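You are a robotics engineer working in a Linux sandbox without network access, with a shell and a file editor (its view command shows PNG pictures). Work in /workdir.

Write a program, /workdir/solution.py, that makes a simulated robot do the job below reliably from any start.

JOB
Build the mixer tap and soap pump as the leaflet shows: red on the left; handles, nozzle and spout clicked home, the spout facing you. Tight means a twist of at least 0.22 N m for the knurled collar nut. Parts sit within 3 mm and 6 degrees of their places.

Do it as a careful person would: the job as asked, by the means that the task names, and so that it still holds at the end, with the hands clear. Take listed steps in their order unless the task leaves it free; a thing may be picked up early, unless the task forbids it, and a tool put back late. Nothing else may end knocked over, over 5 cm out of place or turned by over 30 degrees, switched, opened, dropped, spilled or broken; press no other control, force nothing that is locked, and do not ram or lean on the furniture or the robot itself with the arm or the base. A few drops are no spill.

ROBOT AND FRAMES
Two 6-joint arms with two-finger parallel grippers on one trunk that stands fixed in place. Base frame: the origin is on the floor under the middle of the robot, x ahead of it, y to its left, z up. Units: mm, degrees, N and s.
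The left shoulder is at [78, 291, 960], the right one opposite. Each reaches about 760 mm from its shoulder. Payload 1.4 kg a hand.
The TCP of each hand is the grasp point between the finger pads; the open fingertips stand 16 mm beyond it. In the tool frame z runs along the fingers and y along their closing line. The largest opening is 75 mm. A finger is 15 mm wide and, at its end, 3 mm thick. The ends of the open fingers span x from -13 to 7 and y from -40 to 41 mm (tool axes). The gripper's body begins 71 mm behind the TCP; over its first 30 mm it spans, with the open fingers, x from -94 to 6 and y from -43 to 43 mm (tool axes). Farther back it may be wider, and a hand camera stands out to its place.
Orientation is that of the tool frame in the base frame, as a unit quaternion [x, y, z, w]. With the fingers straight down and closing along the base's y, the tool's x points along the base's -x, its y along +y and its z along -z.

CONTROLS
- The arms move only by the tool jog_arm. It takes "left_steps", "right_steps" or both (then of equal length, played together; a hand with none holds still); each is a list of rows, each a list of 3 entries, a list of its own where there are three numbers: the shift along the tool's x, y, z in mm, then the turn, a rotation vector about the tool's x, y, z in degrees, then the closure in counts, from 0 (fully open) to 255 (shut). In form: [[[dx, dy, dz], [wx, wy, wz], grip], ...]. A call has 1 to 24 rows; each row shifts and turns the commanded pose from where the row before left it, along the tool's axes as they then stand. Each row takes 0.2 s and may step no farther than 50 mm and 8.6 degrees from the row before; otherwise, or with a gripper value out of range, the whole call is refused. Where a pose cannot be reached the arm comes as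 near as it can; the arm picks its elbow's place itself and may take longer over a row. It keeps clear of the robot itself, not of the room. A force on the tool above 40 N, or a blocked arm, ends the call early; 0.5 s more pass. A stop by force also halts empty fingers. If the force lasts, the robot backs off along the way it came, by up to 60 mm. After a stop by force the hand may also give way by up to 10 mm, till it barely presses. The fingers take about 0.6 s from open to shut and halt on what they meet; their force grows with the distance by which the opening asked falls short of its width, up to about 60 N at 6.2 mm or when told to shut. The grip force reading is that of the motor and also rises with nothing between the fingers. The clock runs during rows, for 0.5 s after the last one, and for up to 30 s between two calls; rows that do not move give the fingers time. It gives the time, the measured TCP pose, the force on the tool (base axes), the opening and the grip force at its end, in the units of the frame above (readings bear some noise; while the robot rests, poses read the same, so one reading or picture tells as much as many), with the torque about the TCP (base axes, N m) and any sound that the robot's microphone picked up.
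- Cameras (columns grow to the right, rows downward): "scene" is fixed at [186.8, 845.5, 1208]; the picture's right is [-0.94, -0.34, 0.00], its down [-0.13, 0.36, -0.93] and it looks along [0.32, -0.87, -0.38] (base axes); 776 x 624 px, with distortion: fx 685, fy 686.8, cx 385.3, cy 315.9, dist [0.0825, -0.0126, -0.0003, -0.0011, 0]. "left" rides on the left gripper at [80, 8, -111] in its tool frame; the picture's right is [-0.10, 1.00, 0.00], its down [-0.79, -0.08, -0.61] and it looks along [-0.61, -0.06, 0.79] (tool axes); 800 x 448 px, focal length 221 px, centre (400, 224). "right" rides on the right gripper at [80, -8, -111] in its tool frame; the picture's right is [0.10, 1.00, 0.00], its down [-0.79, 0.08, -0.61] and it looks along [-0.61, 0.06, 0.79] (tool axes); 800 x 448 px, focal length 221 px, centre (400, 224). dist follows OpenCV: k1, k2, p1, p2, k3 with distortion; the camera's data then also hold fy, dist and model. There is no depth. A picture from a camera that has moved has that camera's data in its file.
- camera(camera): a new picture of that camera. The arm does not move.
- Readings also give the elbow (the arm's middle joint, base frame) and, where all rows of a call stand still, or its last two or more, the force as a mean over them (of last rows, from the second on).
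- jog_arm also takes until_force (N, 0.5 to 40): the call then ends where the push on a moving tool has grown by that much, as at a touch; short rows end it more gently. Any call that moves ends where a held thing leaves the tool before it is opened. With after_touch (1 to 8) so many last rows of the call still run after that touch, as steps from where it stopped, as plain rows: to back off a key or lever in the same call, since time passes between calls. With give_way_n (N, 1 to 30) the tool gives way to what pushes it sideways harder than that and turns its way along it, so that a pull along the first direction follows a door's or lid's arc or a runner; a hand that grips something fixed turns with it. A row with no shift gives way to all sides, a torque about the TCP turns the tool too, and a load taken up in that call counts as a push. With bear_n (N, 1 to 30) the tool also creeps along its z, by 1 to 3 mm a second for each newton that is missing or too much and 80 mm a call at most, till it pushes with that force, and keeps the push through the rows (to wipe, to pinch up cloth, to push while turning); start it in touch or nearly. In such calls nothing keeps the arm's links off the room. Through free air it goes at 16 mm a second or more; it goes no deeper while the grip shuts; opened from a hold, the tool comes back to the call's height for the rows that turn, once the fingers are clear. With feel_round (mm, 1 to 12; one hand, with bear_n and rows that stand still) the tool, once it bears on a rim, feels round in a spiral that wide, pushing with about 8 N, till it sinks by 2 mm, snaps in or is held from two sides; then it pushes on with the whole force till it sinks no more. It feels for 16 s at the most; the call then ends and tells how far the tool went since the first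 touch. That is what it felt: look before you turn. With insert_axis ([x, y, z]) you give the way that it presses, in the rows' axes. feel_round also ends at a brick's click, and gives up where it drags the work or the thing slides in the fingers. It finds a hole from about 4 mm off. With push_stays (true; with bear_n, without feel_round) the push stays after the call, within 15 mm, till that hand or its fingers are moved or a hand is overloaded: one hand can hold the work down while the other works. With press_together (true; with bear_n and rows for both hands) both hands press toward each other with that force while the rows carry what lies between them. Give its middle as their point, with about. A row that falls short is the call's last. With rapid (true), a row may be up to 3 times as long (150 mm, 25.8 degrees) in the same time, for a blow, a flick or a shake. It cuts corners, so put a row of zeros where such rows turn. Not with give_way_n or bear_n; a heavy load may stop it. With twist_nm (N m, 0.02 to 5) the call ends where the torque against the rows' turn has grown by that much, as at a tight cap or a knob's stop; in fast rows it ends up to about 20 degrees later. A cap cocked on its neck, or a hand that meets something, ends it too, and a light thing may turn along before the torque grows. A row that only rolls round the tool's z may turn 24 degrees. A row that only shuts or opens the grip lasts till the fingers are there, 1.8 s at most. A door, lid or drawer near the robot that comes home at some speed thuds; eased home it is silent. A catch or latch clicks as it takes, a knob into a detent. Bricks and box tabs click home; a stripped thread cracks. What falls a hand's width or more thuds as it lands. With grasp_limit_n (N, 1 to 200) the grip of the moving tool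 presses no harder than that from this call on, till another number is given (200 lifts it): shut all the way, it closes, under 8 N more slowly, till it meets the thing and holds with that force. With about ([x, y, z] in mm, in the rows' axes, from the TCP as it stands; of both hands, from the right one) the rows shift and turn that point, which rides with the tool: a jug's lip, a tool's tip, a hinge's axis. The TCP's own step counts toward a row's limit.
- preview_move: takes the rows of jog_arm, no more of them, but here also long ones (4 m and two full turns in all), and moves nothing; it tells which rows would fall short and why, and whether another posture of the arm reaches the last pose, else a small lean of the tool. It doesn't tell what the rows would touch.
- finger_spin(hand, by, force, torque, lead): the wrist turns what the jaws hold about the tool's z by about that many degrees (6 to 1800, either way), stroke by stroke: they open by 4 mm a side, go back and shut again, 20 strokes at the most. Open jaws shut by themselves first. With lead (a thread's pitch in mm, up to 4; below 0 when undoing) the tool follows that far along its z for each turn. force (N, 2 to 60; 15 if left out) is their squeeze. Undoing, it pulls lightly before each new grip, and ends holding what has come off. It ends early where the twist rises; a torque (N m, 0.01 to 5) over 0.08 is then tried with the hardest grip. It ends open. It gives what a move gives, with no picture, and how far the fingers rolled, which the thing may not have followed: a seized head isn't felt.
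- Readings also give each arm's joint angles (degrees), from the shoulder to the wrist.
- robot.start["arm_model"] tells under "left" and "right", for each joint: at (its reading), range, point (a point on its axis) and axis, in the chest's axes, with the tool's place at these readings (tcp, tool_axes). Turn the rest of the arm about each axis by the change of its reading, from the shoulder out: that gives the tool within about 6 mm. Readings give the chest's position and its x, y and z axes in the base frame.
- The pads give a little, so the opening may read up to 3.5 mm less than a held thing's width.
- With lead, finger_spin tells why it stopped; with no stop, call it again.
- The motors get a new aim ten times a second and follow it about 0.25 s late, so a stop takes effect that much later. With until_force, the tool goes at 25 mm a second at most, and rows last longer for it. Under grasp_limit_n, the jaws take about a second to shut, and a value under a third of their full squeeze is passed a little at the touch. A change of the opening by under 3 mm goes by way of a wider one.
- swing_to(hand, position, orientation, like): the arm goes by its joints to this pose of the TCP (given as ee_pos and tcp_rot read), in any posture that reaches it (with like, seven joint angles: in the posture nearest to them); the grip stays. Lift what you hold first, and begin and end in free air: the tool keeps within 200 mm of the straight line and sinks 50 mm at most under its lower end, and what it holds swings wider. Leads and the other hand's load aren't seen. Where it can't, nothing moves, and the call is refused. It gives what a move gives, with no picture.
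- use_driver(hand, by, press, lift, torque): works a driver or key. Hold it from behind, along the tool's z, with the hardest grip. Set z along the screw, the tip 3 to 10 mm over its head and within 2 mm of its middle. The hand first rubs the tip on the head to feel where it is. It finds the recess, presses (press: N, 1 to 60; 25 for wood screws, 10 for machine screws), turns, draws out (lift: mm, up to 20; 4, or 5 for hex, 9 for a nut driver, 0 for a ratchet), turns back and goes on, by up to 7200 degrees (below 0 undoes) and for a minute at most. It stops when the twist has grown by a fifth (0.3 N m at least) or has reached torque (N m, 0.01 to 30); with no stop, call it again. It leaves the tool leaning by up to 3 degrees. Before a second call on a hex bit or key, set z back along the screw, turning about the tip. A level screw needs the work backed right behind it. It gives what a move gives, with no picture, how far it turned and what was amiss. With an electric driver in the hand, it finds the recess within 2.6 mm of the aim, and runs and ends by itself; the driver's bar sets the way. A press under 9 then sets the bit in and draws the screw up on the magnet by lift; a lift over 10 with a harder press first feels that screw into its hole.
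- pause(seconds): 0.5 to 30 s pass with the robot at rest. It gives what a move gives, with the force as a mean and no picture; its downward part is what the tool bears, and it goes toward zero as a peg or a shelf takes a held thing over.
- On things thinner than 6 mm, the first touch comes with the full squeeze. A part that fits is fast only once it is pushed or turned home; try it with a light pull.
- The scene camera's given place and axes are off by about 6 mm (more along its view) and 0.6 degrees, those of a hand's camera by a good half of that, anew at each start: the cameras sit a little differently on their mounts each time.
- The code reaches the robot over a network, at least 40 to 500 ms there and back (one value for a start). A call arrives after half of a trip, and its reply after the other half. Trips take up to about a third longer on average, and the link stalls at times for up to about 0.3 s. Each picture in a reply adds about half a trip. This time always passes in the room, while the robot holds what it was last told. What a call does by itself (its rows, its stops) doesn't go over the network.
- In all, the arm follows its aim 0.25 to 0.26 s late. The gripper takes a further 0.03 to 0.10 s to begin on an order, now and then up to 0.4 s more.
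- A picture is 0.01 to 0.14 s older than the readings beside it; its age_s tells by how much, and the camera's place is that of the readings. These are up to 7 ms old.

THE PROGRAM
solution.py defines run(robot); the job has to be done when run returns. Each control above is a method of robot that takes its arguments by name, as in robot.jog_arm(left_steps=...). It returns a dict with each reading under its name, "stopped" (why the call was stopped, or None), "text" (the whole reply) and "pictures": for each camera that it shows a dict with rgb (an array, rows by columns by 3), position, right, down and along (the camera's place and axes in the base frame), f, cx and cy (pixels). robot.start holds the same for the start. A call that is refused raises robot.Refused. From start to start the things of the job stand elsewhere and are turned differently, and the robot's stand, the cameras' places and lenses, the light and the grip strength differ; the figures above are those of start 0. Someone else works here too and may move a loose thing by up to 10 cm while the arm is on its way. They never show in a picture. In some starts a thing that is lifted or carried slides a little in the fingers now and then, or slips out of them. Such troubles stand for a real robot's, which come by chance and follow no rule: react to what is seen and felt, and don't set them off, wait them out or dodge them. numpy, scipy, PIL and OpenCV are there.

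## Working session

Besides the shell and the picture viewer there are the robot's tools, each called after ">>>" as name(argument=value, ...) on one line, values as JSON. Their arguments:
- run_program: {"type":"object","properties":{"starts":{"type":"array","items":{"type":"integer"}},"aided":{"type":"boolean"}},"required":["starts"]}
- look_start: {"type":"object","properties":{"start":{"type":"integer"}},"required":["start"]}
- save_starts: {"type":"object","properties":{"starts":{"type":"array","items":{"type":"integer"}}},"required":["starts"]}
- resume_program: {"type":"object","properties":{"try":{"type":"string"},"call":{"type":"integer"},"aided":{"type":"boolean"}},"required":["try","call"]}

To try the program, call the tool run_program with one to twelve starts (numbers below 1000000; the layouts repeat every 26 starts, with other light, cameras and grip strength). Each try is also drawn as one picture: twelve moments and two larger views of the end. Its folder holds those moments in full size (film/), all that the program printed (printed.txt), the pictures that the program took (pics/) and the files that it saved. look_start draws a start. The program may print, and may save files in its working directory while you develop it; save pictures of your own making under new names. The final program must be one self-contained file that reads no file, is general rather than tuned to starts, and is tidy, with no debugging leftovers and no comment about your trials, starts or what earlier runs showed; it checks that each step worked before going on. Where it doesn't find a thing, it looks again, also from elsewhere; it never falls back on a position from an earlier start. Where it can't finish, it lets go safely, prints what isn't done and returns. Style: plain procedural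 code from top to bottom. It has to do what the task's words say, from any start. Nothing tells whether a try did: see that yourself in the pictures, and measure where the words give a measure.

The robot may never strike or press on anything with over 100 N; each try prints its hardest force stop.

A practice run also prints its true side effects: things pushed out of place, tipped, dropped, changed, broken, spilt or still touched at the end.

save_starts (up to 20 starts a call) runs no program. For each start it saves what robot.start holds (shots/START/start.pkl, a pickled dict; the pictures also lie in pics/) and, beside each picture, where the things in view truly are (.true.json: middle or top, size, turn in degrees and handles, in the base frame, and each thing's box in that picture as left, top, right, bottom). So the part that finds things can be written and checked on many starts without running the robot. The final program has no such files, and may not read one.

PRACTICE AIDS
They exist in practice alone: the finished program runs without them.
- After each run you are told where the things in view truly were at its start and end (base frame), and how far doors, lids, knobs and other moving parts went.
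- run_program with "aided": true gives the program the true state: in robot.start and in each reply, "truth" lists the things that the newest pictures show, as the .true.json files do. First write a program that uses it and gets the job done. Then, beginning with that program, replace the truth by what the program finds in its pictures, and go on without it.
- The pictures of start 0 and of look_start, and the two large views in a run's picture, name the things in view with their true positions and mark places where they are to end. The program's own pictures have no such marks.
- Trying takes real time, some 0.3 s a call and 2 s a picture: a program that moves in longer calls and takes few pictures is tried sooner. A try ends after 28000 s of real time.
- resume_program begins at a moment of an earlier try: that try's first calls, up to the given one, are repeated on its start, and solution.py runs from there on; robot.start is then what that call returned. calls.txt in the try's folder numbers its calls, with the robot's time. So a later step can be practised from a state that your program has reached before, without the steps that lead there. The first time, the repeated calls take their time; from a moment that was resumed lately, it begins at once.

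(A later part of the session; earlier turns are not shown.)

```bash
cd /workdir/dev; cat src/f_plan.py src/g_handle.py
```

```text
# ---------------------------------------------------------------- keeping clear

# The table, the deck's legs and the leaflet on its stand.
TABLE_TOP = box((-300, -900, -200), (700, 900, TABLE))
FURNITURE = joined(*[box((-60, y - 20, TABLE), (60, y + 20, -25)) for y in (96, -115)],
                   *[box((-82, y - 12, TABLE), (82, y + 12, TABLE + 5)) for y in (96, -115)],
                   *[box((151, y - 20, TABLE), (315, y + 20, 0)) for y in (149, -199)], box((139, -239, 0), (335, 189, 15)),
                   placed(box((0, -235, 0), (12, 185, 310)), pose((140, 0, 15), turn(Y * 31))))


def arm_shape(hand):
    """The room that a hand, its camera and its forearm take up now."""
    T, spread = tool(hand), opening(hand) / 2
    elbow = apply(STATE[hand]['foot'] @ inv(STATE[hand]['stand']), STATE['reply'][hand + '_elbow'])
    fingers, body, wrist, stalk, camera = apply(T, [[0, 0, 18], [-44, 0, -65], [-44, 0, -250], [0, 0, -125], [110, 0, -120]])
    return joined(rod([fingers, body, wrist, elbow], [spread + 8, 68, 50, 50]), rod([stalk, camera], [20, 28]))


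def things(without=None):
    loose = [placed(part['shape'], part['pose']) for part in STATE['loose'].values() if part is not without]
    return joined(FURNITURE, assembly(), *loose)


def obstacles(hand):
    load = STATE[OTHER[hand]].get('load')
    carried = [placed(load['shape'], shifted(tool(OTHER[hand]) @ load['held'], Z * by)) for by in (0, -55) if load]
    return joined(TABLE_TOP, things(), arm_shape(OTHER[hand]), *carried)


def clearances(hand, poses, width, room):
    """At each pose, how near the fingers come to the shape, and how near the rest of the hand."""
    balls, radii = hand_balls(hand, width)
    gaps = distances(np.vstack([apply(T, balls) for T in poses]), room).reshape(len(poses), -1) - radii
    return gaps[:, radii == 0].min(1), gaps[:, radii > 0].min(1)


def clearance(hand, poses, width, room, load=None):
    """How near the hand, and the points of its load, come to the shape at these poses."""
    balls, radii = hand_balls(hand, width)
    if load is not None:
        balls, radii = np.vstack([balls, load]), np.r_[radii, np.zeros(len(load))]
    return np.min(distances(np.vstack([apply(T, balls) for T in poses]), room) - np.tile(radii, len(poses)))


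CELL, MAP_CORNER, MAP_SIZE = 8.0, np.array([-560, -760, -104]), (116, 176, 72)
CELLS = (MAP_CORNER + CELL * grid(*map(np.arange, MAP_SIZE))).reshape(*MAP_SIZE, 3)
STRIDES = np.linalg.norm(grid(*[[-1, 0, 1]] * 3), axis=1).reshape(3, 3, 3)


def distance_map(s):
    """How far each cell of the room is from the shape, as far as that matters."""
    field = np.full(MAP_SIZE, 99.0)
    for piece, cloud in pieces(s):
        low, high = np.clip((np.array([cloud.min(0) - 85, cloud.max(0) + 93]) - MAP_CORNER) // CELL, 0, MAP_SIZE)
        window = tuple(map(slice, low.astype(int), high.astype(int)))
        found = distances(CELLS[window].reshape(-1, 3), piece)
        field[window] = np.minimum(field[window], found.reshape(field[window].shape))
    return field


def cheapest_way(costs, first, last):
    """The cells on the cheapest way through a lattice of costs, or None."""
    to_go = np.full(costs.shape, np.inf)
    to_go[last] = 0
    for _ in range(sum(costs.shape) + 20):
        to_go = np.minimum(to_go, costs + ndimage.grey_erosion(to_go, structure=-STRIDES, mode='nearest'))
    if to_go[first] == np.inf:
        return None
    way, to_go = [first], np.pad(to_go, 1, constant_values=np.inf)
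    while way[-1] != last:
        around = to_go[tuple(slice(i, i + 3) for i in way[-1])] + np.where(STRIDES, STRIDES, np.inf)
        way.append(tuple(np.add(way[-1], np.unravel_index(around.argmin(), around.shape)) - 1))
    return tuple(np.transpose(way))


def travel(hand, goal, load=None, width=None, **options):
    """Goes to a pose by a way that keeps the hand clear, and the points of its load clear and low."""
    if np.linalg.norm(gap(commanded(hand), tool(hand))[3:]) > 4:
        STATE[hand]['command'] = read_pose(STATE['reply'], hand)
    start, chord = commanded(hand), goal[:3, 3] - commanded(hand)[:3, 3]
    first, last = joints_for(hand, start), joints_for(hand, goal)
    count = int(max(np.linalg.norm(chord) / 20, np.abs(last - first).max() / 6)) + 2
    line = np.array([true_pose(hand, joints) for joints in np.linspace(first, last, count)])
    line[:, :3, 3] = np.linspace(start[:3, 3], goal[:3, 3], count)
    aside = unit(np.cross(Z, chord)) if np.hypot(*chord[:2]) > 60 else spin(Z, outward(hand, goal[:3, 3])) @ X
    offsets = grid(np.arange(-9, 10), np.arange(-10, 15)) @ [20 * aside, 20 * Z]
    poses = (pose(offsets) @ line[:, None]).reshape(-1, 4, 4)
    good = reachable(hand, poses, elbow=28)
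    good[[235, -240]] = True
    balls, radii = hand_balls(hand, max(opening(hand), width or 0), rough=True)
    if load is not None:
        balls, radii = np.vstack([balls, load]), np.r_[radii, np.zeros(len(load))]
    points = apply_each(poses[good], balls)
    gaps = ndimage.map_coordinates(distance_map(obstacles(hand)), np.moveaxis(points - MAP_CORNER, 2, 0) / CELL,
                                   order=1, cval=99)
    spare, costs = np.zeros(len(poses)), np.full(len(poses), np.inf)
    spare[good] = (gaps - radii).min(1)
    skim = (points[..., 2] - radii).min(1) - loose_top()
    costs[good] = (np.square(np.maximum(24 - spare[good], 0) / 4) + np.maximum(12 - skim, 0) / 3
                   + (0 if load is None else np.maximum(skim, 0) / 60))
    way = cheapest_way(costs.reshape(count, 19, 25), (0, 9, 10), (count - 1, 9, 10))
    spare = None if way is None else spare.reshape(count, 19, 25)[way]
    say('   travel', goal[:3, 3], None if way is None else (len(spare), spare[[0, -1]].round(), spare.min().round(), poses.reshape(count, 19, 25, 4, 4)[way][:, 2, 3].max().round()))  #D
    if way is None or spare.min() < min(0, spare[0] - 3, spare[-1] - 3):
        raise Unfinished(f'the {hand} arm has no clear way')
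    way = poses.reshape(count, 19, 25, 4, 4)[way]
    way[1:-1, :3, 3] = (way[:-2, :3, 3] + 2 * way[1:-1, :3, 3] + way[2:, :3, 3]) / 4
    return move(hand, *(way[1:] if load is not None else [*way[1:-1:2], goal]), mm=48, degrees=8.3, **options)


def loose_top():
    """The height that the parts standing on the table reach, wherever they may have been moved to."""
    clouds = [cloud for part in STATE['loose'].values() if part.get('floor', 0) < TABLE + 5
              for cloud in clouds_of(placed(part['shape'], part['pose']))]
    return max([TABLE + 20] + [cloud[:, 2].max() for cloud in clouds])


def go_home(hand):
    arm = STATE[hand]
    travel(hand, arm['foot'] @ pose((190, 70 * SIDE[hand], 50), aim(20 * SIDE[hand], 15)))


def watch(hand, point):
    """Brings a hand's camera to where it best sees how far a point is from the other hand."""
    mount, room = STATE[hand]['mount'], obstacles(hand)
    ahead = turn(Z * heading_of(tool(OTHER[hand])[:3, 1])) @ -Y
    screen = joined(assembly(), arm_shape(OTHER[hand]))
    own = silhouette(mount, BODY, *finger_clouds(1, 0), *finger_clouds(-1, 0))
    landmarks = np.vstack([grid([-60, 60], np.linspace(-215, 125, 6), [0]), grid([-22, 22], [-75, 0, 75], [0, 30, 60])])
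    options = []
    for around, far, climb, aside, tilt in grid(np.arange(50, 101, 12.5), [130, 160, 195, 235, 290, 350], [18, 28, 38],
                                                [0, 20, 35, 48], [20, 35, 50]):
        heading = heading_of(ahead) - SIDE[hand] * around
        eye = point - turn(Z * heading) @ turn(Y * climb) @ X * far
        axes = aim(heading + SIDE[hand] * aside, tilt)
        T = pose(eye - axes @ mount[:3, 3], axes)
        uv = project(T @ mount, [point, point + ahead, point + Z * 30, point - Z * 30])
        seen = np.mean(~pixel(own, project(T @ mount, landmarks)))
        if np.all(np.abs(uv - MIDDLE) < MIDDLE - 45) and seen > 0.25:
            sharpness = abs(np.linalg.det([uv[1] - uv[0], unit(uv[2] - uv[0])]))
            options.append((sharpness * (1 - climb / 120) * min(seen, 0.6), T))
    around = point + np.outer([-25, 0, 25], ahead)
    for score, T in sorted(options, key=lambda option: -option[0]):
        if (reachable(hand, T, elbow=36) and not pixel(own, project(T @ mount, around)).any()
                and not hidden(around, (T @ mount)[:3, 3], screen).any() and clearance(hand, [T], 0, room) > 25):
            say('   watch', round(score, 2), (T @ mount)[:3, 3])  #D
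            return travel(hand, T, width=0, grip=255, still=2)
    raise Unfinished(f'the {hand} camera cannot get a side view')


# ---------------------------------------------------------------- picking and placing

PAD, CORNER = np.array([0.5, 0, 14]), np.array([7, 0, 17.5])


def grip_on(part, side, tilt):
    """The tool's pose in the part's frame for a grip from a side."""
    axes = aim(side, tilt)
    return pose(Z * (part['corner'] + (axes @ (PAD - CORNER))[2]) - axes @ PAD, axes)


def wide(part):
    return min(75, part['width'] + 18)


def ease(hand, part, poses, lift):
    """How well the hand can work at each tool pose and above it; -inf where it cannot."""
    values = np.full(len(poses), -np.inf)
    off = np.array([wrap(heading_of(T[:3, 1]) - 90 - outward(hand, T[:3, 3])) for T in poses])
    good = [i for i, T in enumerate(poses) if abs(off[i]) < 110 and reachable(hand, T, 33)
            and reachable(hand, shifted(T, Z * lift), 33)]
    if good:
        poses = [poses[i] for i in good]
        fingers, rest = clearances(hand, poses, wide(part), things(part))
        rest = np.minimum(rest, clearances(hand, poses, wide(part), TABLE_TOP)[1])
        value = np.minimum(fingers, 8) + np.minimum(rest, 20) / 2 - np.abs(off[good]) / 15
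        values[good] = np.where((fingers > 0.5) & (rest > 4), value, -np.inf)
    return values


def grip_table(hand, part, T, lift, turns=(0,)):
    """For each side and tilt of a grip on the part at pose T: the ease at its best turn, and that turn."""
    headings = sorted({(side + by) % 360 for side in part['sides'] for by in turns})
    poses = [T @ grip_on(part, heading, tilt) for heading in headings for tilt in part['tilts']]
    values = dict(zip(headings, ease(hand, part, poses, lift).reshape(len(headings), -1)))
    table = np.array([[values[(side + by) % 360] for by in turns] for side in part['sides']])
    return table.max(1), np.array(turns)[table.argmax(1)]


def best_grip(part, start, end, goal):
    """Of the grips in two tables, the best for both: its ease, the grip and the part's pose at the goal."""
    tilts = np.array(part['tilts'])
    total = start[0] + end[0] - np.abs(tilts - 30) / 4
    side, tilt = np.unravel_index(total.argmax(), total.shape)
    return total[side, tilt], grip_on(part, part['sides'][side], tilts[tilt]), goal @ pose(axes=turn(Z * end[1][side, tilt]))


def free_spots(part):
    """Places on the table in front of the deck, those with the most room first."""
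    spots = grid(np.arange(-200, -109, 22), np.arange(-200, 201, 25), [TABLE])
    room = np.minimum(distances(spots + Z * 10, things(part)), 90)
    return spots[np.argsort(-room + np.abs(spots[:, 1]) / 10 + np.abs(spots[:, 0] + 160) / 10)]


def plan(part, goal, lift):
    """The next move of a part on its way to a goal: the hand, its grip, where to put the part and if that is the goal."""
    ends = {hand: grip_table(hand, part, goal, lift, part['turns']) for hand in SIDE}
    starts = {hand: grip_table(hand, part, part['pose'], part['lift'] + 15) for hand in SIDE}
    for values, _ in ends.values():
        values[:, np.array(part['tilts']) > max(42, part['tilts'][0])] = -np.inf
    value, grip, place, hand = max(((*best_grip(part, starts[h], ends[h], goal), h) for h in SIDE), key=lambda o: o[0])
    if value > -np.inf:
        return hand, grip, place, True
    best = (-np.inf,)
    for spot in free_spots(part)[:40:4]:
        for yaw in (0,) if len(part['turns']) > 4 else range(0, 360 // len(part['turns']), 30):
            T = pose(spot, turn(Z * yaw))
            onward = max(best_grip(part, grip_table(h, part, T, part['lift'] + 15), ends[h], goal)[0] for h in SIDE)
            for hand in SIDE if onward > -np.inf else ():
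                if starts[hand][0].max() > -np.inf:
                    value, grip, place = best_grip(part, starts[hand], grip_table(hand, part, T, 40, part['turns']), T)
                    best = max(best, (value + onward, hand, grip, place), key=lambda option: option[0])
        if best[0] > 45:
            break
    if best[0] == -np.inf:
        raise Unfinished(f"no way was found to bring the {part['name']} to its place")
    return *best[1:], False


def surface_points(s):
    return np.vstack([outline(s, eye, 6.0)[0] for eye in (X * 900, Y * 900)])


def locate(view, part, span=8.0, cover=shape()):
    """Fits the pose of a standing part near where it is thought to be. Gives the pose and how well it matches."""
    T, steps = part['pose'], np.arange(-span, span + 0.1, 1.0)
    frame, cover = pose(T[:3, 3]), joined(cover, box((-900, -900, -300), (900, 900, part['floor'] - 0.5)))
    yaws = np.arange(-12, 13, 3) if len(part['turns']) <= 4 else [0]
    motions = motions_in(frame, grid([0], [0], yaws, steps, steps, [0]))
    start = motions[np.argmax(sweep(view, placed(part['shape'], T), motions, 1.0, 1.5, cover))] @ T
    T = refine([view], part['shape'], start, frame, [0.1, 0.1, 20 if len(yaws) > 1 else 0.01, 20, 20, 0.1],
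               (3, 2.5, 2, 2), cover, 1.0, expected=T)[0]
    return pose(T[:3, 3], turn(Z * heading_of(T[:3, 0]))), match(view, placed(part['shape'], T), cover)


def crossing(sights, height):
    """The point nearest to some lines of sight, each given by two points, and to a height."""
    normal, right = np.outer(Z, Z) / 6, Z * height / 6
    for weight, (eye, point) in zip(range(1, 9), sights):
        across = weight * (np.eye(3) - np.outer(unit(point - eye), unit(point - eye)))
        normal, right = normal + across, right + across @ point
    return np.linalg.solve(normal, right)


def tool_in(view):
    return view['camera'] @ inv(STATE[view['hand']]['mount'])


def own_view(hand, part):
    """A picture by the hand that holds the part, with the camera's pose corrected by the tap."""
    view = look(hand)
    if not sight_tap(view, placed(part['shape'], tool(hand) @ part['held'])):
        say('NO SIGHT')
    return view


def side_view(hand, part):
    """A picture of the held part by the other hand, with the gripper and its nearer finger masked."""
    view, T = look(OTHER[hand]), tool(hand)
    near = np.sign(apply(inv(T), view['camera'][:3, 3])[1])
    clouds = [apply(T, cloud) for cloud in [BODY] + finger_clouds(near, opening(hand))]
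    view = masked(view, view['mask'] | silhouette(view['camera'], *clouds))
    if not sight_tap(view, placed(part['shape'], T @ part['held'])):
        raise Unfinished(f'the {OTHER[hand]} camera lost sight of the tap')
    return view


def measure_held(hand, part):
    """Finds how the part sits in the fingers from both hands' pictures. Gives its pose and how well it matches."""
    own = own_view(hand, part)
    views, T = [masked(own, own['body']), side_view(hand, part)], tool_in(own)
    guess, cover = T @ part['held'], assembly()
    frame = pose(apply(T, PAD), turn(Z * (heading_of(T[:3, 1]) - 90)))
    span = np.arange(-7, 7.1)
    motions = motions_in(frame, grid([0], span * min(2, 70 / part['corner']), [0], span, [0], span))
    start = motions[np.argmax(sum(sweep(view, placed(part['shape'], guess), motions, 1, 1.5, cover) for view in views))]
    spread = [1, 6, 4 if len(part['turns']) <= 4 else 0.01, 5, 1, 5]
    found = refine(views, part['shape'], start @ guess, frame, spread, (3, 2.5, 2, 2), cover, 1.0, expected=guess)[0]
    scores = [match(view, placed(part['shape'], found), cover) for view in views]
    say('   held', gap(frame, found @ inv(guess) @ frame), np.round(scores, 2), 'at', found[:3, 3], found[:2, 2] * 57.3)  #D
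    STATE.setdefault('fits', []).append(dict(kind=part['kind'], pose=found, views=[(v['call'], v['camera']) for v in views]))  #D
    part['held'] = inv(T) @ found
    return found, min(scores)


def holding(hand, part):
    return abs(opening(hand) + 2 - part['width']) < 3.5


def shut(hand):
    for force in (7, 25, 200):
        jog(hand, [], grip=255, still=2, grasp_limit_n=force)


def overlook(hand, part, grip):
    """A pose over a grip from which the hand's camera looks steeply down on the whole part."""
    T, room, mount = part['pose'] @ grip, obstacles(hand), STATE[hand]['mount']
    ahead, options = np.cross(T[:3, 1], Z), []
    points = apply(part['pose'], grid([-12, 12], [-12, 12], [0, part['corner']]))
    for up, by, lean in grid([100, 75, 50], np.arange(-30, 51, 10), [0, 10, 20]):
        over = shifted(T, Z * up + ahead * by) @ pose(axes=turn(Y * lean))
        sight = unit(points.mean(0) - (over @ mount)[:3, 3])
        inside = np.min(MIDDLE - np.abs(project(over @ mount, points) - MIDDLE))
        options.append((np.degrees(np.arcsin(-sight[2])) - up / 5 - lean / 2 + 2 * min(inside - 30, 0), over))
    for _, over in sorted(options, key=lambda option: -option[0]):
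        if reachable(hand, over) and clearance(hand, [over], wide(part), room) > 12:
            return over
    return shifted(T, Z * 45)


def pick(hand, part, grip):
    travel(hand, overlook(hand, part, grip), grip=closure(wide(part)), still=2)
    sights, middle = [], Z * (part['corner'] + 4)
    height = part['pose'][2, 3] + middle[2]
    for lift in (28, 0):
        view = look(hand)
        T, score = locate(view, part, 8 if lift else 4)
        sights.append((view['camera'][:3, 3], T[:3, 3] + middle))
        T[:3, 3] = crossing(sights, height) - middle
        say('   locate', T[:3, 3] - part['pose'][:3, 3], round(heading_of(T[:3, 0]) - heading_of(part['pose'][:3, 0]), 1), round(score, 2))  #D
        part['pose'] = T
        goal = shifted(T @ grip, Z * lift)
        if lift:
            move(hand, shifted(goal, Z * 25))
            settle(hand, goal)
        else:
            move(hand, goal @ inv(tool(hand)) @ commanded(hand), mm=12, still=2)
    if np.linalg.norm(gap(goal, tool(hand))[3:]) > 2:
        move(hand, goal @ inv(tool(hand)) @ commanded(hand), still=2)
    shut(hand)
    if not holding(hand, part):
        raise Unfinished('no grip')
    part['held'] = inv(tool(hand)) @ part['pose']
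    part['held'][1, 3] = 0
    del STATE['loose'][part['name']]
    STATE[hand]['load'] = part
    move(hand, shifted(commanded(hand), Z * part['lift']), mm=12)
    check_held(hand, part)


def check_held(hand, part):
    if not holding(hand, part):
        raise Unfinished(f"the {part['name']} was dropped")


def carry(hand, part, T):
    travel(hand, T @ inv(part['held']), load=apply(part['held'], surface_points(part['shape'])[::3]))
    check_held(hand, part)


def push_of(hand):
    return np.array(STATE['reply'].get(hand + '_mean force', STATE['reply'][hand + '_force']))


def lower(hand, depth, limit=5):
    """Lowers the tool step by step by a depth or until something bears it. Gives what is left of the depth."""
    floor = tool(hand)[2, 3] - depth
    for step in (4, 4) + (6,) * 14:
        left = tool(hand)[2, 3] - floor
        if left < 0.8:
            break
        move(hand, shifted(commanded(hand), -Z * min(step, left)), mm=2, still=2)
        if push_of(hand)[2] > limit:
            break
    return tool(hand)[2, 3] - floor


def ease_off(hand):
    if push_of(hand)[2] > 3:
        move(hand, shifted(commanded(hand), Z * push_of(hand)[2] / 3), still=1)


def release(hand, part, rise=30):
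    STATE[hand]['load'] = None
    jog(hand, [], grip=closure(min(75, part['width'] + 12)), still=3)
    move(hand, shifted(commanded(hand), Z * rise), mm=12, still=2)


def set_down(hand, part, place):
    carry(hand, part, shifted(place, Z * 25))
    move(hand, shifted(place, Z * 5) @ inv(part['held']), mm=10, still=2)
    check_held(hand, part)
    lower(hand, 12, 3)
    ease_off(hand)
    T = tool(hand) @ part['held']
    part.update(pose=pose(np.r_[T[:2, 3], TABLE], turn(Z * heading_of(T[:3, 0]))), floor=TABLE)
    release(hand, part)
    STATE['loose'][part['name']] = part


def fetch(part, goal, lift):
    """Gets the part into a hand with a grip that suits its goal, if need be by way of the table."""
    for _ in range(4):
        mover, grip, place, direct = plan(part, goal, lift)
        say('PLAN', part['name'], mover, direct, place[:3, 3], heading_of((part['pose'] @ grip)[:3, 1]) - 90, heading_of((place @ grip)[:3, 1]) - 90, np.degrees(np.arccos(-grip[2, 2])))  #D
        go_home(OTHER[mover])
        pick(mover, part, grip)
        if direct:
            return mover, place
        set_down(mover, part, place)
    raise Unfinished(f"the {part['name']} could not be gripped for its place")


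def bring(hand, part, seat, mouth):
    """Holds the part in line with its seat, just over the height at which it meets it. Gives its pose."""
    goal = pose(np.r_[seat[:2, 3], mouth + 4], seat[:3, :3])
    carry(hand, part, shifted(goal, Z * 17))
    watch(OTHER[hand], goal[:3, 3] + Z * 10)
    settle(hand, shifted(goal, Z * 7) @ inv(part['held']))
    check_held(hand, part)
    return line_up(hand, part, goal, measure_held(hand, part)[0])


def line_up(hand, part, goal, now, rounds=6, tolerance=0.45):
    """Steers the held part from its measured pose to a goal, by what the hand's camera sees of the tap."""
    for attempt in range(rounds):
        miss = gap(goal, now)
        say('   miss', miss)  #D
        if attempt and np.hypot(*miss[3:5]) < tolerance + 0.05 * attempt and np.hypot(*miss[:2]) < 1:
            break
        if np.abs(miss).max() > 25:
            raise Unfinished('the part is far off')
        share = 1 if attempt < 2 else 0.7
        settle(hand, now @ nudge(share * gap(now, goal)) @ inv(now) @ commanded(hand))
        now = tool_in(own_view(hand, part)) @ part['held']
    return now
```

```bash
cd /workdir/dev; grep -n -A200 "STEP nozzle" ../runs/023_start7/log.txt | cut -c1-260 | tail -60; echo ======; grep -n -A200 "STEP spout" ../runs/023_start10/log.txt | cut -c1-260
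```

```text
176-  135 r 275.4 [-159.9    5.7  -41. ] h-50 t39.9 lag [-3.2  0.8 -1.9] F [0.37, 0.83, 1.96] M [0.0, 0.04, -0.03] w 24.1 49.6   
177-  136 r 277.7 [-159.2    5.4  -42.8] h-50 t40.5 lag [-6.3  1.1 -4.7] F [-1.78, -0.24, 7.56] M [-0.05, 0.11, -0.06] w 24.1 49.5   
178-  137 r 278.9 [-159.     5.1  -41.8] h-50 t40.6 lag [-5.6  1.  -3.3] F [-0.8, 0.9, 5.0] M [0.01, 0.07, -0.02] w 24.1 49.7   
179-  138 r 280.5 [-159.4    5.1  -44.4] h-50 t40.7 lag [-3.8  0.6 -1.4] F [0.09, 0.34, 1.07] M [0.01, -0.02, 0.02] w 36.9 0.2   
180-  139 r 282.6 [-159.7    5.3  -17.1] h-50 t40.6 lag [-1.8  0.6  0.5] F [-0.22, -0.06, -1.17] M [0.02, -0.02, -0.01] w 36.9 0.0   
181-PLAN nozzle right True [   0. -170.   33.] 50.21607477786449 -40.000000000000014 29.999999999999993
182-   travel [-287.    355.5   221.11] (2, array([44., 44.]), np.float64(44.0), np.float64(221.0))
183-  140 l 284.4 [-286.9  355.8  220.1] h22 t15.0 lag [0.1 0.3 1.1] F [-0.03, -0.17, -0.06] M [-0.02, 0.01, 0.03] w 0.0 34.8   
184-   travel [-125.94   32.17    9.66] (21, array([12., 37.]), np.float64(12.0), np.float64(39.0))
185-  141 r 290.2 [-124.4   30.5   11.9] h50 t9.9 lag [-0.1 -2.2 -2.3] F [-0.55, -0.66, 0.01] M [-0.02, 0.01, 0.03] w 42.9 0.0   
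186-   locate [-2.5  5.6  0. ] 3.6 0.5
187-  143 r 292.7 [-159.3   -2.7   13.3] h54 t29.8 lag [ 0.5 -1.7 -1.1] F [1.6, 0.9, -1.2] M [0.0, -0.01, -0.02] w 42.9 0.0   
188-  144 r 295.2 [-156.9   -1.8  -10.6] h54 t30.2 lag [-1.9 -3.2 -0.9] F [-0.02, 0.0, 0.45] M [0.0, 0.02, -0.02] w 42.9 0.1   
189-   locate [ 0.96 -0.95  1.09] -4.6 0.6
190-  146 r 297.9 [-160.8   -0.8  -39.5] h49 t30.0 lag [-1.6 -1.7 -0.9] F [-0.54, -0.55, 0.68] M [0.02, -0.01, 0.01] w 42.9 0.0   
191-  147 r 301.4 [-160.5   -0.7  -39.6] h49 t29.9 lag [-1.7 -1.9 -0.7] F [0.01, -0.11, 0.15] M [0.0, -0.04, 0.0] w 24.4 5.8 {'grasp_limit_n': 7}  
192-  148 r 302.6 [-160.5   -0.7  -39.6] h49 t29.9 lag [-1.7 -1.9 -0.7] F [0.08, -0.05, -0.06] M [0.0, -0.01, -0.02] w 24.1 23.4 {'grasp_limit_n': 25}  
193-  149 r 303.8 [-160.4   -0.8  -39.6] h49 t29.9 lag [-1.7 -2.  -0.7] F [0.24, -0.17, -0.23] M [0.0, 0.02, 0.03] w 23.8 50.1 {'grasp_limit_n': 200}  
194-  150 r 305.5 [-161.7   -3.    -6.1] h49 t29.5 lag [ 1.2 -2.5 -0.7] F [0.7, -0.2, -1.4] M [0.02, -0.01, -0.01] w 23.8 50.1   
195-   travel [  -5.05 -165.74   93.76] (14, array([35., 23.]), np.float64(23.0), np.float64(106.0))
196-  151 r 309.6 [  -2.9 -165.5   95.8] h-40 t29.8 lag [-2.4  1.6 -1. ] F [-2.5, -1.5, -1.5] M [0.01, 0.01, 0.01] w 23.8 50.0   
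197-   watch 0.42 [ -1.75 162.87 170.56]
198-   travel [ 92.34  71.02 159.66] (25, array([44., 44.]), np.float64(44.0), np.float64(221.0))
199-  152 l 314.3 [ 93.6  70.7 161.7] h-42 t50.0 lag [-2.3  0.6 -0.4] F [-2.09, 0.17, -0.29] M [-0.03, -0.03, 0.03] w 0.0 34.1   
200-  153 r 316.6 [  -3.2 -165.8   85.3] h-40 t29.8 lag [-2.   1.1 -0.6] F [-1.71, -0.73, -0.78] M [-0.04, 0.01, 0.01] w 23.8 49.2   
201-   tap right [-0.05  0.37  0.59  0.02 -1.34 -0.55] 0.46
202-   tap left [ 0.08  0.08  0.03  0.14 -0.8  -0.02] 0.62
203-   held [ 0.38 -1.1  -4.83  1.45  0.09  0.14] [0.45 0.43] at [   3.02 -170.12   59.96] [-1.36 -0.11]
204-   miss [-0.16  1.36 -4.56 -3.02  0.12  7.56]
205-  156 r 320.8 [  -6.3 -167.3   79.1] h-36 t28.9 lag [-3.  -0.1 -1.5] F [0.62, 0.24, -0.13] M [0.0, 0.0, 0.01] w 23.8 48.8   
206-   tap right [-0.1  -0.07  0.45  2.13 -1.57 -0.6 ] 0.45
207-   miss [ 0.34 -0.09 -0.41 -0.02  0.51  1.34]
208-  158 r 323.6 [  -5.8 -165.8   77.9] h-35 t29.0 lag [-2.8  1.3 -1.7] F [-0.37, -0.25, -0.3] M [-0.03, 0.04, 0.01] w 23.8 48.9   
209-   tap right [-0.13 -0.27  0.51  2.38 -1.76 -0.54] 0.44
210-   miss [ 0.22  0.11  0.17 -0.63 -0.69 -0.3 ]
211-  160 r 326.5 [  -6.3 -167.4   77.3] h-35 t28.8 lag [-3.   0.3 -0.7] F [0.75, 0.24, -0.08] M [-0.01, 0.0, 0.01] w 23.8 49.6   
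212-   tap right [-0.1  -0.14  0.38  2.22 -1.37 -1.06] 0.45
213-   miss [ 0.03  0.14  0.12  0.04  0.34 -0.52]
214-      TRUTH soap nozzle [ -22. -169.   65.] tilt 0 yaw -90.0 [53. 77.]
215-MARK nozzle 161
216-  162 r 329.2 [  -7.  -167.7   73.9] h-35 t28.8 lag [-2.8 -0.3 -1.4] F [-0.49, 0.15, 0.04] M [0.0, -0.01, -0.01] w 23.8 49.7   
217-  163 r 331.2 [  -6.  -167.2   69.9] h-35 t28.9 lag [-3.4  0.7 -1.2] F [0.34, -0.09, 2.02] M [-0.01, 0.05, 0.05] w 23.8 49.1   
218-  164 r 333.4 [  -5.8 -167.3   66.7] h-35 t29.0 lag [-4.9  0.7 -3.6] F [-0.73, 0.55, 5.75] M [0.0, 0.01, 0.0] w 23.8 49.0   
219-   BASE 41.3
220-      TRUTH soap nozzle [ -22. -169.   55.] tilt 0 yaw -90.0 [43. 67.]
221-  165 r 335.2 [  -5.8 -167.7   65.5] h-35 t29.0 lag [-5.8  0.5 -4.6] F [-2.52, -0.5, 7.2] M [-0.01, 0.06, -0.01] w 23.8 49.6   
222-      TRUTH soap nozzle [ -21. -169.   55.] tilt 0 yaw -90.0 [42. 67.]
223-  166 r 337.1 [  -5.9 -167.9   63.8] h-35 t29.2 lag [-6.1  0.3 -5.4] F [-1.56, 1.16, 7.87] M [-0.05, 0.03, 0.0] w 23.8 49.0   
224-      TRUTH soap nozzle [ -21. -169.   53.] tilt 1 yaw -90.0 [41. 65.]
225-  167 r 338.9 [  -5.8 -167.6   62.2] h-35 t29.4 lag [-6.5  0.6 -6.2] F [-1.9, -0.04, 7.94] M [-0.04, 0.02, 0.0] w 23.8 49.2   
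226-      TRUTH soap nozzle [ -21. -169.   51.] tilt 1 yaw -90.0 [39. 64.]
227-  168 r 340.7 [  -5.6 -168.3   60.1] h-35 t29.4 lag [-7.1  0.1 -6.2] F [-2.13, 0.96, 11.61] M [-0.03, 0.11, -0.02] w 23.8 49.5   heard: snap
228-      TRUTH soap nozzle [ -21. -169.   50.] tilt 1 yaw -90.0 [37. 62.]
229-  169 r 342.5 [  -5.9 -168.1   59.9] h-35 t29.4 lag [-7.8  0.2 -8.5] F [-3.11, 1.06, 14.27] M [-0.04, 0.07, 0.0] w 23.8 49.7   
230-      TRUTH soap nozzle [ -21. -169.   50.] tilt 1 yaw -90.0 [37. 62.]
231-  170 r 343.8 [  -5.8 -168.    60.7] h-35 t29.6 lag [-6.   0.2 -4.9] F [-3.3, -1.0, 6.9] M [0.0, 0.01, 0.02] w 23.8 49.0   
232-      TRUTH soap nozzle [ -21. -169.   50.] tilt 1 yaw -90.0 [37. 62.]
233-  171 r 346.0 [  -5.8 -167.2   62.5] h-35 t29.5 lag [-6.5  1.  -6.7] F [-0.06, 0.3, 0.15] M [0.01, -0.04, 0.0] w 36.9 0.1   
234-  172 r 348.0 [  -5.8 -168.2   84.4] h-35 t28.9 lag [-3.2 -0.1  0.8] F [0.08, 0.22, -0.73] M [0.01, -0.03, 0.01] w 36.9 0.0   
235-      TRUTH soap nozzle [ -21. -169.   50.] tilt 0 yaw -90.0 [38. 62.]
======
149:STEP spout
150-   travel [-299.13  350.08  216.98] (20, array([44., 44.]), np.float64(44.0), np.float64(217.0))
151-  116 l 219.6 [-298.4  350.5  218.9] h20 t15.0 lag [-1.3  0.2 -1.6] F [-0.7, -0.8, -0.2] M [0.02, 0.04, 0.02] w 0.0 35.0   
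152-   travel [ -31.31 -285.86  148.32] (16, array([23., 24.]), np.float64(23.0), np.float64(148.0))
153-  117 r 224.5 [ -32.3 -283.6  149.1] h-40 t24.9 lag [ 1.7  1.2 -1.6] F [-0.46, 0.0, -0.4] M [0.01, 0.01, 0.02] w 35.3 0.1   
154-   locate [ 0.11 -3.09  0.  ] -0.5 0.62
155-  119 r 226.8 [ -33.2 -287.9  101.6] h-40 t45.0 lag [ 1.4 -0.5 -1.8] F [2.5, 0.5, -0.1] M [0.0, 0.02, 0.02] w 35.3 0.1   
156-  120 r 228.9 [ -33.1 -288.3   78.8] h-40 t45.3 lag [-0.4 -0.7 -3.1] F [-0.13, -0.14, 0.84] M [0.0, 0.06, 0.0] w 35.3 0.1   
157-   locate [-0.54  0.46  1.25] -0.7 0.59
158-  122 r 231.4 [ -30.9 -286.9   47.4] h-41 t44.8 lag [ 1.4  0.8 -1.8] F [-1.41, -0.36, -0.04] M [-0.02, 0.03, 0.0] w 35.3 0.0   
159-  123 r 232.7 [ -31.1 -289.5   48.9] h-42 t44.7 lag [ 1.1  0.2 -0.5] F [0.26, 0.47, -0.8] M [-0.01, -0.04, 0.0] w 35.3 0.1   
160-  124 r 235.2 [ -30.7 -289.5   48.7] h-41 t44.9 lag [ 1.   0.4 -0.2] F [0.06, 0.35, -0.05] M [0.0, 0.07, -0.01] w 18.0 10.0 {'grasp_limit_n': 7}  
161-  125 r 236.4 [ -30.9 -289.4   48.8] h-41 t44.9 lag [ 1.1  0.4 -0.5] F [1.15, 1.13, 0.33] M [-0.04, 0.02, 0.01] w 17.7 23.8 {'grasp_limit_n': 25}  
162-  126 r 237.5 [ -31.  -289.3   48.8] h-41 t44.9 lag [ 1.1  0.5 -0.5] F [-0.1, 0.33, 0.36] M [-0.07, 0.05, 0.0] w 17.3 49.7 {'grasp_limit_n': 200}  
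163-  127 r 238.5 [ -30.6 -289.1   50.1] h-41 t45.0 lag [2.9 0.8 1.5] F [3.8, 0.4, -6.4] M [-0.16, -0.23, 0.0] w 17.3 50.1   
164-      TRUTH swivel spout [  19. -328.   47.] tilt 2 yaw 50.0 [-64. 158.]
165-  128 r 243.7 [ -28.8 -300.    50.4] h70 t45.1 lag [-0.7  2.9  0.5] F [-1.38, 1.42, -1.42] M [0.0, -0.03, 0.01] w 17.3 50.0   
166-      TRUTH swivel spout [  -6. -238.   50.] tilt 1 yaw 161.0 [-60. 159.]
167-  129 r 245.2 [ -28.3 -300.    50.6] h70 t45.0 lag [-1.   2.5  0.4] F [0.92, -0.25, -0.16] M [0.04, 0.0, 0.0] w 45.2 0.1   
168-  130 r 247.5 [ -44.5 -348.7   50.6] h70 t44.8 lag [-0.   1.  -0.5] F [-1.02, 0.65, 0.12] M [-0.01, -0.03, -0.03] w 45.2 0.0   
169-MARK turned 131
170-   travel [ -82.56 -261.07   46.65] (21, array([39., 15.]), np.float64(15.0), np.float64(70.0))
171-  132 r 253.7 [ -84.8 -260.4   47.7] h-29 t62.0 lag [ 0.2 -0.4 -2.5] F [-0.17, -0.17, 0.56] M [0.0, 0.0, -0.01] w 45.2 0.0   
172-   locate [  0.     0.    -9.96   3.42 -11.    -0.03] 0.4428871099292997
173-  134 r 256.4 [ -43.  -274.2   46. ] h-40 t62.4 lag [ 0.6  0.7 -2. ] F [-0.93, -0.41, 0.66] M [0.01, -0.01, 0.04] w 45.2 0.1   
174-   locate [ 0.    0.    7.83 -5.93 -8.94 -0.1 ] 0.39198868667033926
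175-  136 r 259.0 [ -20.  -296.8   45.4] h-32 t61.2 lag [ 2.6  1.2 -3.4] F [-8.22, 2.41, 3.03] M [0.0, 0.01, 0.05] w 45.2 0.2   
176-  138 r 262.4 [ -19.2 -298.2   45.9] h-32 t61.6 lag [ 1.4  0.4 -2.3] F [-0.51, 0.93, 0.43] M [-0.29, 0.07, 0.02] w 17.0 8.1 {'grasp_limit_n': 7}  
177-  139 r 263.6 [ -19.2 -298.5   46. ] h-32 t61.6 lag [ 1.3  0.1 -2.2] F [-0.23, 1.6, 0.83] M [-0.31, 0.01, 0.0] w 17.0 23.0 {'grasp_limit_n': 25}  
178-  140 r 264.7 [ -19.1 -298.3   46.2] h-32 t61.6 lag [ 1.2  0.4 -2.3] F [-0.35, 1.53, 0.11] M [-0.39, -0.19, -0.03] w 16.3 50.1 {'grasp_limit_n': 200}  
179-  141 r 266.9 [ -22.3 -299.   102.1] h-32 t60.3 lag [ 7.8 -1.9 -1.6] F [-0.3, 0.2, -3.1] M [-0.01, 0.04, 0.01] w 16.5 49.4   
180-      TRUTH swivel spout [  23. -273.  104.] tilt 2 yaw 114.0 [ -5. 213.]
181-   travel [ -3.9  -12.22 200.3 ] (17, array([12., 21.]), np.float64(12.0), np.float64(214.0))
182-  142 r 271.6 [ -2.2 -15.7 203.3] h79 t60.9 lag [-1.2 -2.3 -4. ] F [-0.5, -0.5, -1.4] M [-0.07, -0.08, 0.02] w 16.5 49.9   
183-   watch 1.14 [-173.29   66.07  149.56]
184-   travel [-46.56 122.22 139.62] (19, array([44., 29.]), np.float64(29.0), np.float64(217.0))
185-  143 l 275.8 [-45.9 121.2 141.7] h27 t49.7 lag [-1.7 -1.1 -1.2] F [-0.95, 1.3, 0.07] M [0.03, 0.02, 0.01] w 0.0 35.2   
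186-  144 r 277.9 [ -2.5 -14.3 196.2] h80 t61.1 lag [-4.4 -1.9 -4.2] F [-0.21, -0.45, -0.22] M [0.04, 0.02, 0.05] w 16.5 49.8   
187-MARK spout_over 144
188-   tap right [ 0.09 -0.33  0.05  0.23 -1.05 -2.11] 0.56
189-   tap left [-0.2  -0.39 -0.27  1.66 -1.79  0.67] 0.57
190-   held [ 0.81  4.78  0.2  -3.33  0.7  -6.63] [0.31 0.23] at [  1.13 -16.92  84.38] [0.6  5.34]
191-   miss [ 5.35 -0.55 -1.01 -1.13 16.92  5.08]
192-      TRUTH spout bush [ 0.  0. 53.] tilt 0 yaw -50.0 [36. 71.]
193-      TRUTH spout trim ring [ 0.  0. 68.] tilt 0 yaw -40.0 [62. 75.]
194-      TRUTH swivel spout [-39.  18. 198.] tilt 1 yaw -135.0 [ 88. 307.]
195-  147 r 282.0 [ -2.6  -7.7 190.2] h80 t66.6 lag [-3.9 -3.9 -3.5] F [0.61, -0.29, -0.39] M [0.06, 0.0, 0.04] w 16.5 49.4   
196-   tap right [ 1.44 -1.51  0.52  2.11  3.08  0.2 ] 0.49
197-   tap left [-0.11 -0.22 -0.11  0.85 -1.28  0.49] 0.57
198-   held [-0.63  2.45 -1.28 -4.21  1.25  1.43] [0.32 0.21] at [-0.9  -8.35 81.53] [0.72 3.47]
199-   miss [ 3.48 -0.65 -2.41  0.9   8.35  2.23]
200-      TRUTH spout bush [ 0.  0. 53.] tilt 0 yaw -50.0 [36. 71.]
201-      TRUTH spout trim ring [ 0.  0. 68.] tilt 0 yaw -40.0 [62. 75.]
202-      TRUTH swivel spout [-40.  23. 194.] tilt 4 yaw -134.0 [ 83. 305.]
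203-  150 r 285.9 [ -2.4  -6.2 185.9] h82 t69.8 lag [-2.1 -4.3 -3.1] F [0.75, -0.07, -1.31] M [-0.02, -0.02, 0.01] w 16.5 50.0   
204-   tap right [ 0.47 -0.16  0.68 -1.43  2.51 -3.5 ] 0.58
205-   tap left [-0.22 -0.44 -0.19  1.08 -1.71  0.03] 0.56
206-   held [ 0.08 -7.37 -1.26 -6.84 -0.62  4.77] [0.37 0.46] at [ 2.55  3.01 83.09] [-1.41 -7.69]
207-   miss [-7.72  1.4  -0.14 -2.55 -3.01  3.79]
208-      TRUTH spout bush [ 0.  0. 53.] tilt 0 yaw -50.0 [36. 71.]
209-      TRUTH spout trim ring [ 0.  0. 68.] tilt 0 yaw -40.0 [62. 75.]
210-      TRUTH swivel spout [-42.  25. 191.] tilt 7 yaw -132.0 [ 78. 303.]
211-  153 r 289.9 [ -4.4   1.9 187. ] h83 t64.9 lag [-5.2 -2.3 -4.1] F [0.56, -2.57, 0.42] M [0.31, 0.13, 0.16] w 16.5 50.3   the left forearm leant on something, up to 9 N
212-   tap right [ 0.88 -0.09  0.06 -1.86  1.2   0.43] 0.4
213-   tap left [-0.08 -0.16 -0.12  1.29 -1.27  0.98] 0.56
214-   held [ 0.32 -0.6  -0.55 -6.91 -0.79  1.77] [0.32 0.48] at [-1.41  0.01 84.11] [-0.19 -3.2 ]
215-   miss [-3.2   0.19  0.01  1.41 -0.01  4.81]
216-      TRUTH spout bush [ 0.  0. 53.] tilt 0 yaw -50.0 [36. 71.]
217-      TRUTH spout trim ring [ 0.  0. 68.] tilt 0 yaw -40.0 [62. 75.]
218-      TRUTH swivel spout [-43.  30. 191.] tilt 3 yaw -131.0 [ 81. 301.]
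219-  156 r 293.8 [ -5.2   5.2 184.3] h83 t63.0 lag [-5.7 -0.4 -5.4] F [0.2, -4.72, 1.57] M [0.47, 0.24, 0.36] w 16.5 50.2   the left forearm leant on something, up to 9 N
220-   tap right [ 0.2  -0.64  0.06 -0.22 -0.19 -3.22] 0.54
221-   tap left [-0.2  -0.14 -0.08  1.66 -1.97  1.18] 0.56
222-   held [0.05 0.75 0.22 2.92 0.33 0.83] [0.35 0.4 ] at [-4.42  0.05 81.8 ] [ 0.97 -1.45]
223-   miss [-1.45 -0.97 -0.23  4.42 -0.05  2.5 ]
224-      TRUTH spout bush [ 0.  0. 53.] tilt 0 yaw -50.0 [36. 71.]
225-      TRUTH spout trim ring [ 0.  0. 68.] tilt 0 yaw -40.0 [62. 75.]
226-      TRUTH swivel spout [-44.  32. 188.] tilt 1 yaw -130.0 [ 79. 298.]
227-  159 r 297.6 [ -4.6   7.2 183.4] h84 t62.5 lag [-6.7  0.9 -5.7] F [-0.6, -5.5, 1.27] M [0.46, 0.24, 0.41] w 16.5 50.0   the left forearm leant on something, up to 11 N
228-   tap right [ 0.25 -0.56  0.15 -0.07 -0.21 -2.95] 0.51
229-   tap left [ 0.73  0.59  0.38 -0.03  1.33  0.08] 0.51
230-   held [-0.42  0.53  1.29  0.11  0.48 -0.07] [0.33 0.42] at [-3.62  0.33 81.07] [ 0.64 -0.24]
231-   miss [-0.25 -0.64  1.32  3.62 -0.33  1.77]
232-      TRUTH spout bush [ 0.  0. 53.] tilt 0 yaw -50.0 [36. 71.]
233-      TRUTH spout trim ring [ 0.  0. 68.] tilt 0 yaw -40.0 [62. 75.]
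234-      TRUTH swivel spout [-44.  33. 187.] tilt 1 yaw -129.0 [ 78. 296.]
235-  162 r 301.5 [ -2.7   8.2 183.4] h83 t62.4 lag [-8.2  0.8 -5.5] F [-0.16, -4.55, 2.56] M [0.44, 0.25, 0.38] w 16.5 49.9   the left forearm leant on something, up to 7 N
236-  163 r 303.3 [ -2.7   9.3 181.2] h83 t63.1 lag [-10.3   0.9  -5.4] F [0.28, -4.33, 2.69] M [0.44, 0.38, 0.34] w 16.5 49.9   
237-  164 r 305.2 [ -2.9  10.3 179.3] h83 t63.5 lag [-12.6   1.1  -5.5] F [-1.89, -5.25, 2.49] M [0.38, 0.27, 0.39] w 16.5 49.1   
238-  165 r 307.2 [ -2.4  11.2 178.1] h84 t64.4 lag [-17.2   0.5  -6.9] F [1.01, -5.16, 8.65] M [0.13, 0.48, 0.35] w 16.5 50.5   
239-   BASE 75.68397388643209
240-  166 r 308.9 [ -2.3  11.4 177.3] h84 t64.4 lag [-18.8   0.3  -7.4] F [-1.08, -6.18, 9.13] M [0.13, 0.46, 0.38] w 16.5 50.4   
241-      TRUTH spout bush [ 0.  0. 54.] tilt 0 yaw -50.0 [36. 71.]
242-      TRUTH spout trim ring [ 1.  1. 68.] tilt 0 yaw -40.0 [62. 75.]
243-      TRUTH swivel spout [-44.  36. 184.] tilt 2 yaw -126.0 [ 74. 293.]
244-  167 r 310.7 [ -2.2  11.4 177. ] h84 t64.8 lag [-20.8   0.2  -8.4] F [-0.84, -6.06, 10.66] M [0.0, 0.5, 0.33] w 16.5 49.7   
245-      TRUTH spout bush [ 0.  0. 54.] tilt 0 yaw -50.0 [36. 71.]
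246-      TRUTH spout trim ring [ 1.  1. 68.] tilt 0 yaw -40.0 [62. 75.]
247-      TRUTH swivel spout [-44.  36. 184.] tilt 2 yaw -126.0 [ 74. 293.]
248-  168 r 312.5 [ -1.7  12.2 176.4] h84 t65.0 lag [-22.9  -0.4  -8.6] F [-3.41, -7.41, 10.96] M [-0.06, 0.39, 0.38] w 16.5 49.9   
249-      TRUTH spout bush [ 0.  0. 54.] tilt 0 yaw -50.0 [36. 71.]
250-      TRUTH spout trim ring [ 1.  1. 68.] tilt 0 yaw -40.0 [62. 75.]
251-      TRUTH swivel spout [-44.  36. 184.] tilt 2 yaw -126.0 [ 74. 293.]
252-  169 r 314.2 [ -1.4  12.7 176.3] h84 t65.3 lag [-25.3  -0.7  -9.2] F [-2.74, -7.16, 12.1] M [-0.1, 0.41, 0.38] w 16.5 49.4   
253-      TRUTH spout bush [ 0.  0. 54.] tilt 0 yaw -50.0 [36. 71.]
254-      TRUTH spout trim ring [ 1.  1. 68.] tilt 0 yaw -40.0 [62. 75.]
255-      TRUTH swivel spout [-44.  36. 184.] tilt 3 yaw -125.0 [ 74. 293.]
256-  170 r 315.9 [ -1.   13.7 175.8] h84 t65.7 lag [-27.5  -1.1  -9.3] F [-3.24, -7.92, 14.14] M [-0.22, 0.5, 0.3] w 16.5 50.4   
257-      TRUTH spout bush [ 0.  0. 54.] tilt 0 yaw -50.0 [36. 71.]
258-      TRUTH spout trim ring [ 1.  1. 68.] tilt 0 yaw -40.0 [62. 75.]
259-      TRUTH swivel spout [-43.  36. 184.] tilt 3 yaw -125.0 [ 74. 293.]
260-  171 r 317.1 [ -1.1  14.1 177.2] h84 t65.6 lag [-24.7  -0.7  -7.4] F [-1.9, -6.4, 9.1] M [0.08, 0.41, 0.37] w 16.5 49.5   
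261-      TRUTH spout bush [ 0.  0. 54.] tilt 0 yaw -50.0 [36. 71.]
262-      TRUTH spout trim ring [ 1.  1. 68.] tilt 0 yaw -40.0 [62. 75.]
263-      TRUTH swivel spout [-43.  37. 184.] tilt 3 yaw -125.0 [ 74. 293.]
264-  172 r 318.6 [  3.4  10.7 162.7] h83 t62.5 lag [-10.2  -5.   -3.1] F [-0.33, -0.92, 1.85] M [0.03, 0.02, 0.0] w 45.4 0.0   
265-  173 r 320.9 [ -1.7 -39.1 159.4] h82 t62.0 lag [-7.1 -6.2 -1.7] F [1.62, 0.84, 0.0] M [0.01, -0.03, -0.03] w 45.4 0.1   
266-      TRUTH spout bush [ 0.  0. 54.] tilt 0 yaw -50.0 [36. 71.]
267-      TRUTH spout trim ring [ 1.  1. 68.] tilt 0 yaw -40.0 [62. 75.]
268-      TRUTH swivel spout [-51.  35. 181.] tilt 3 yaw -117.0 [ 70. 292.]
```

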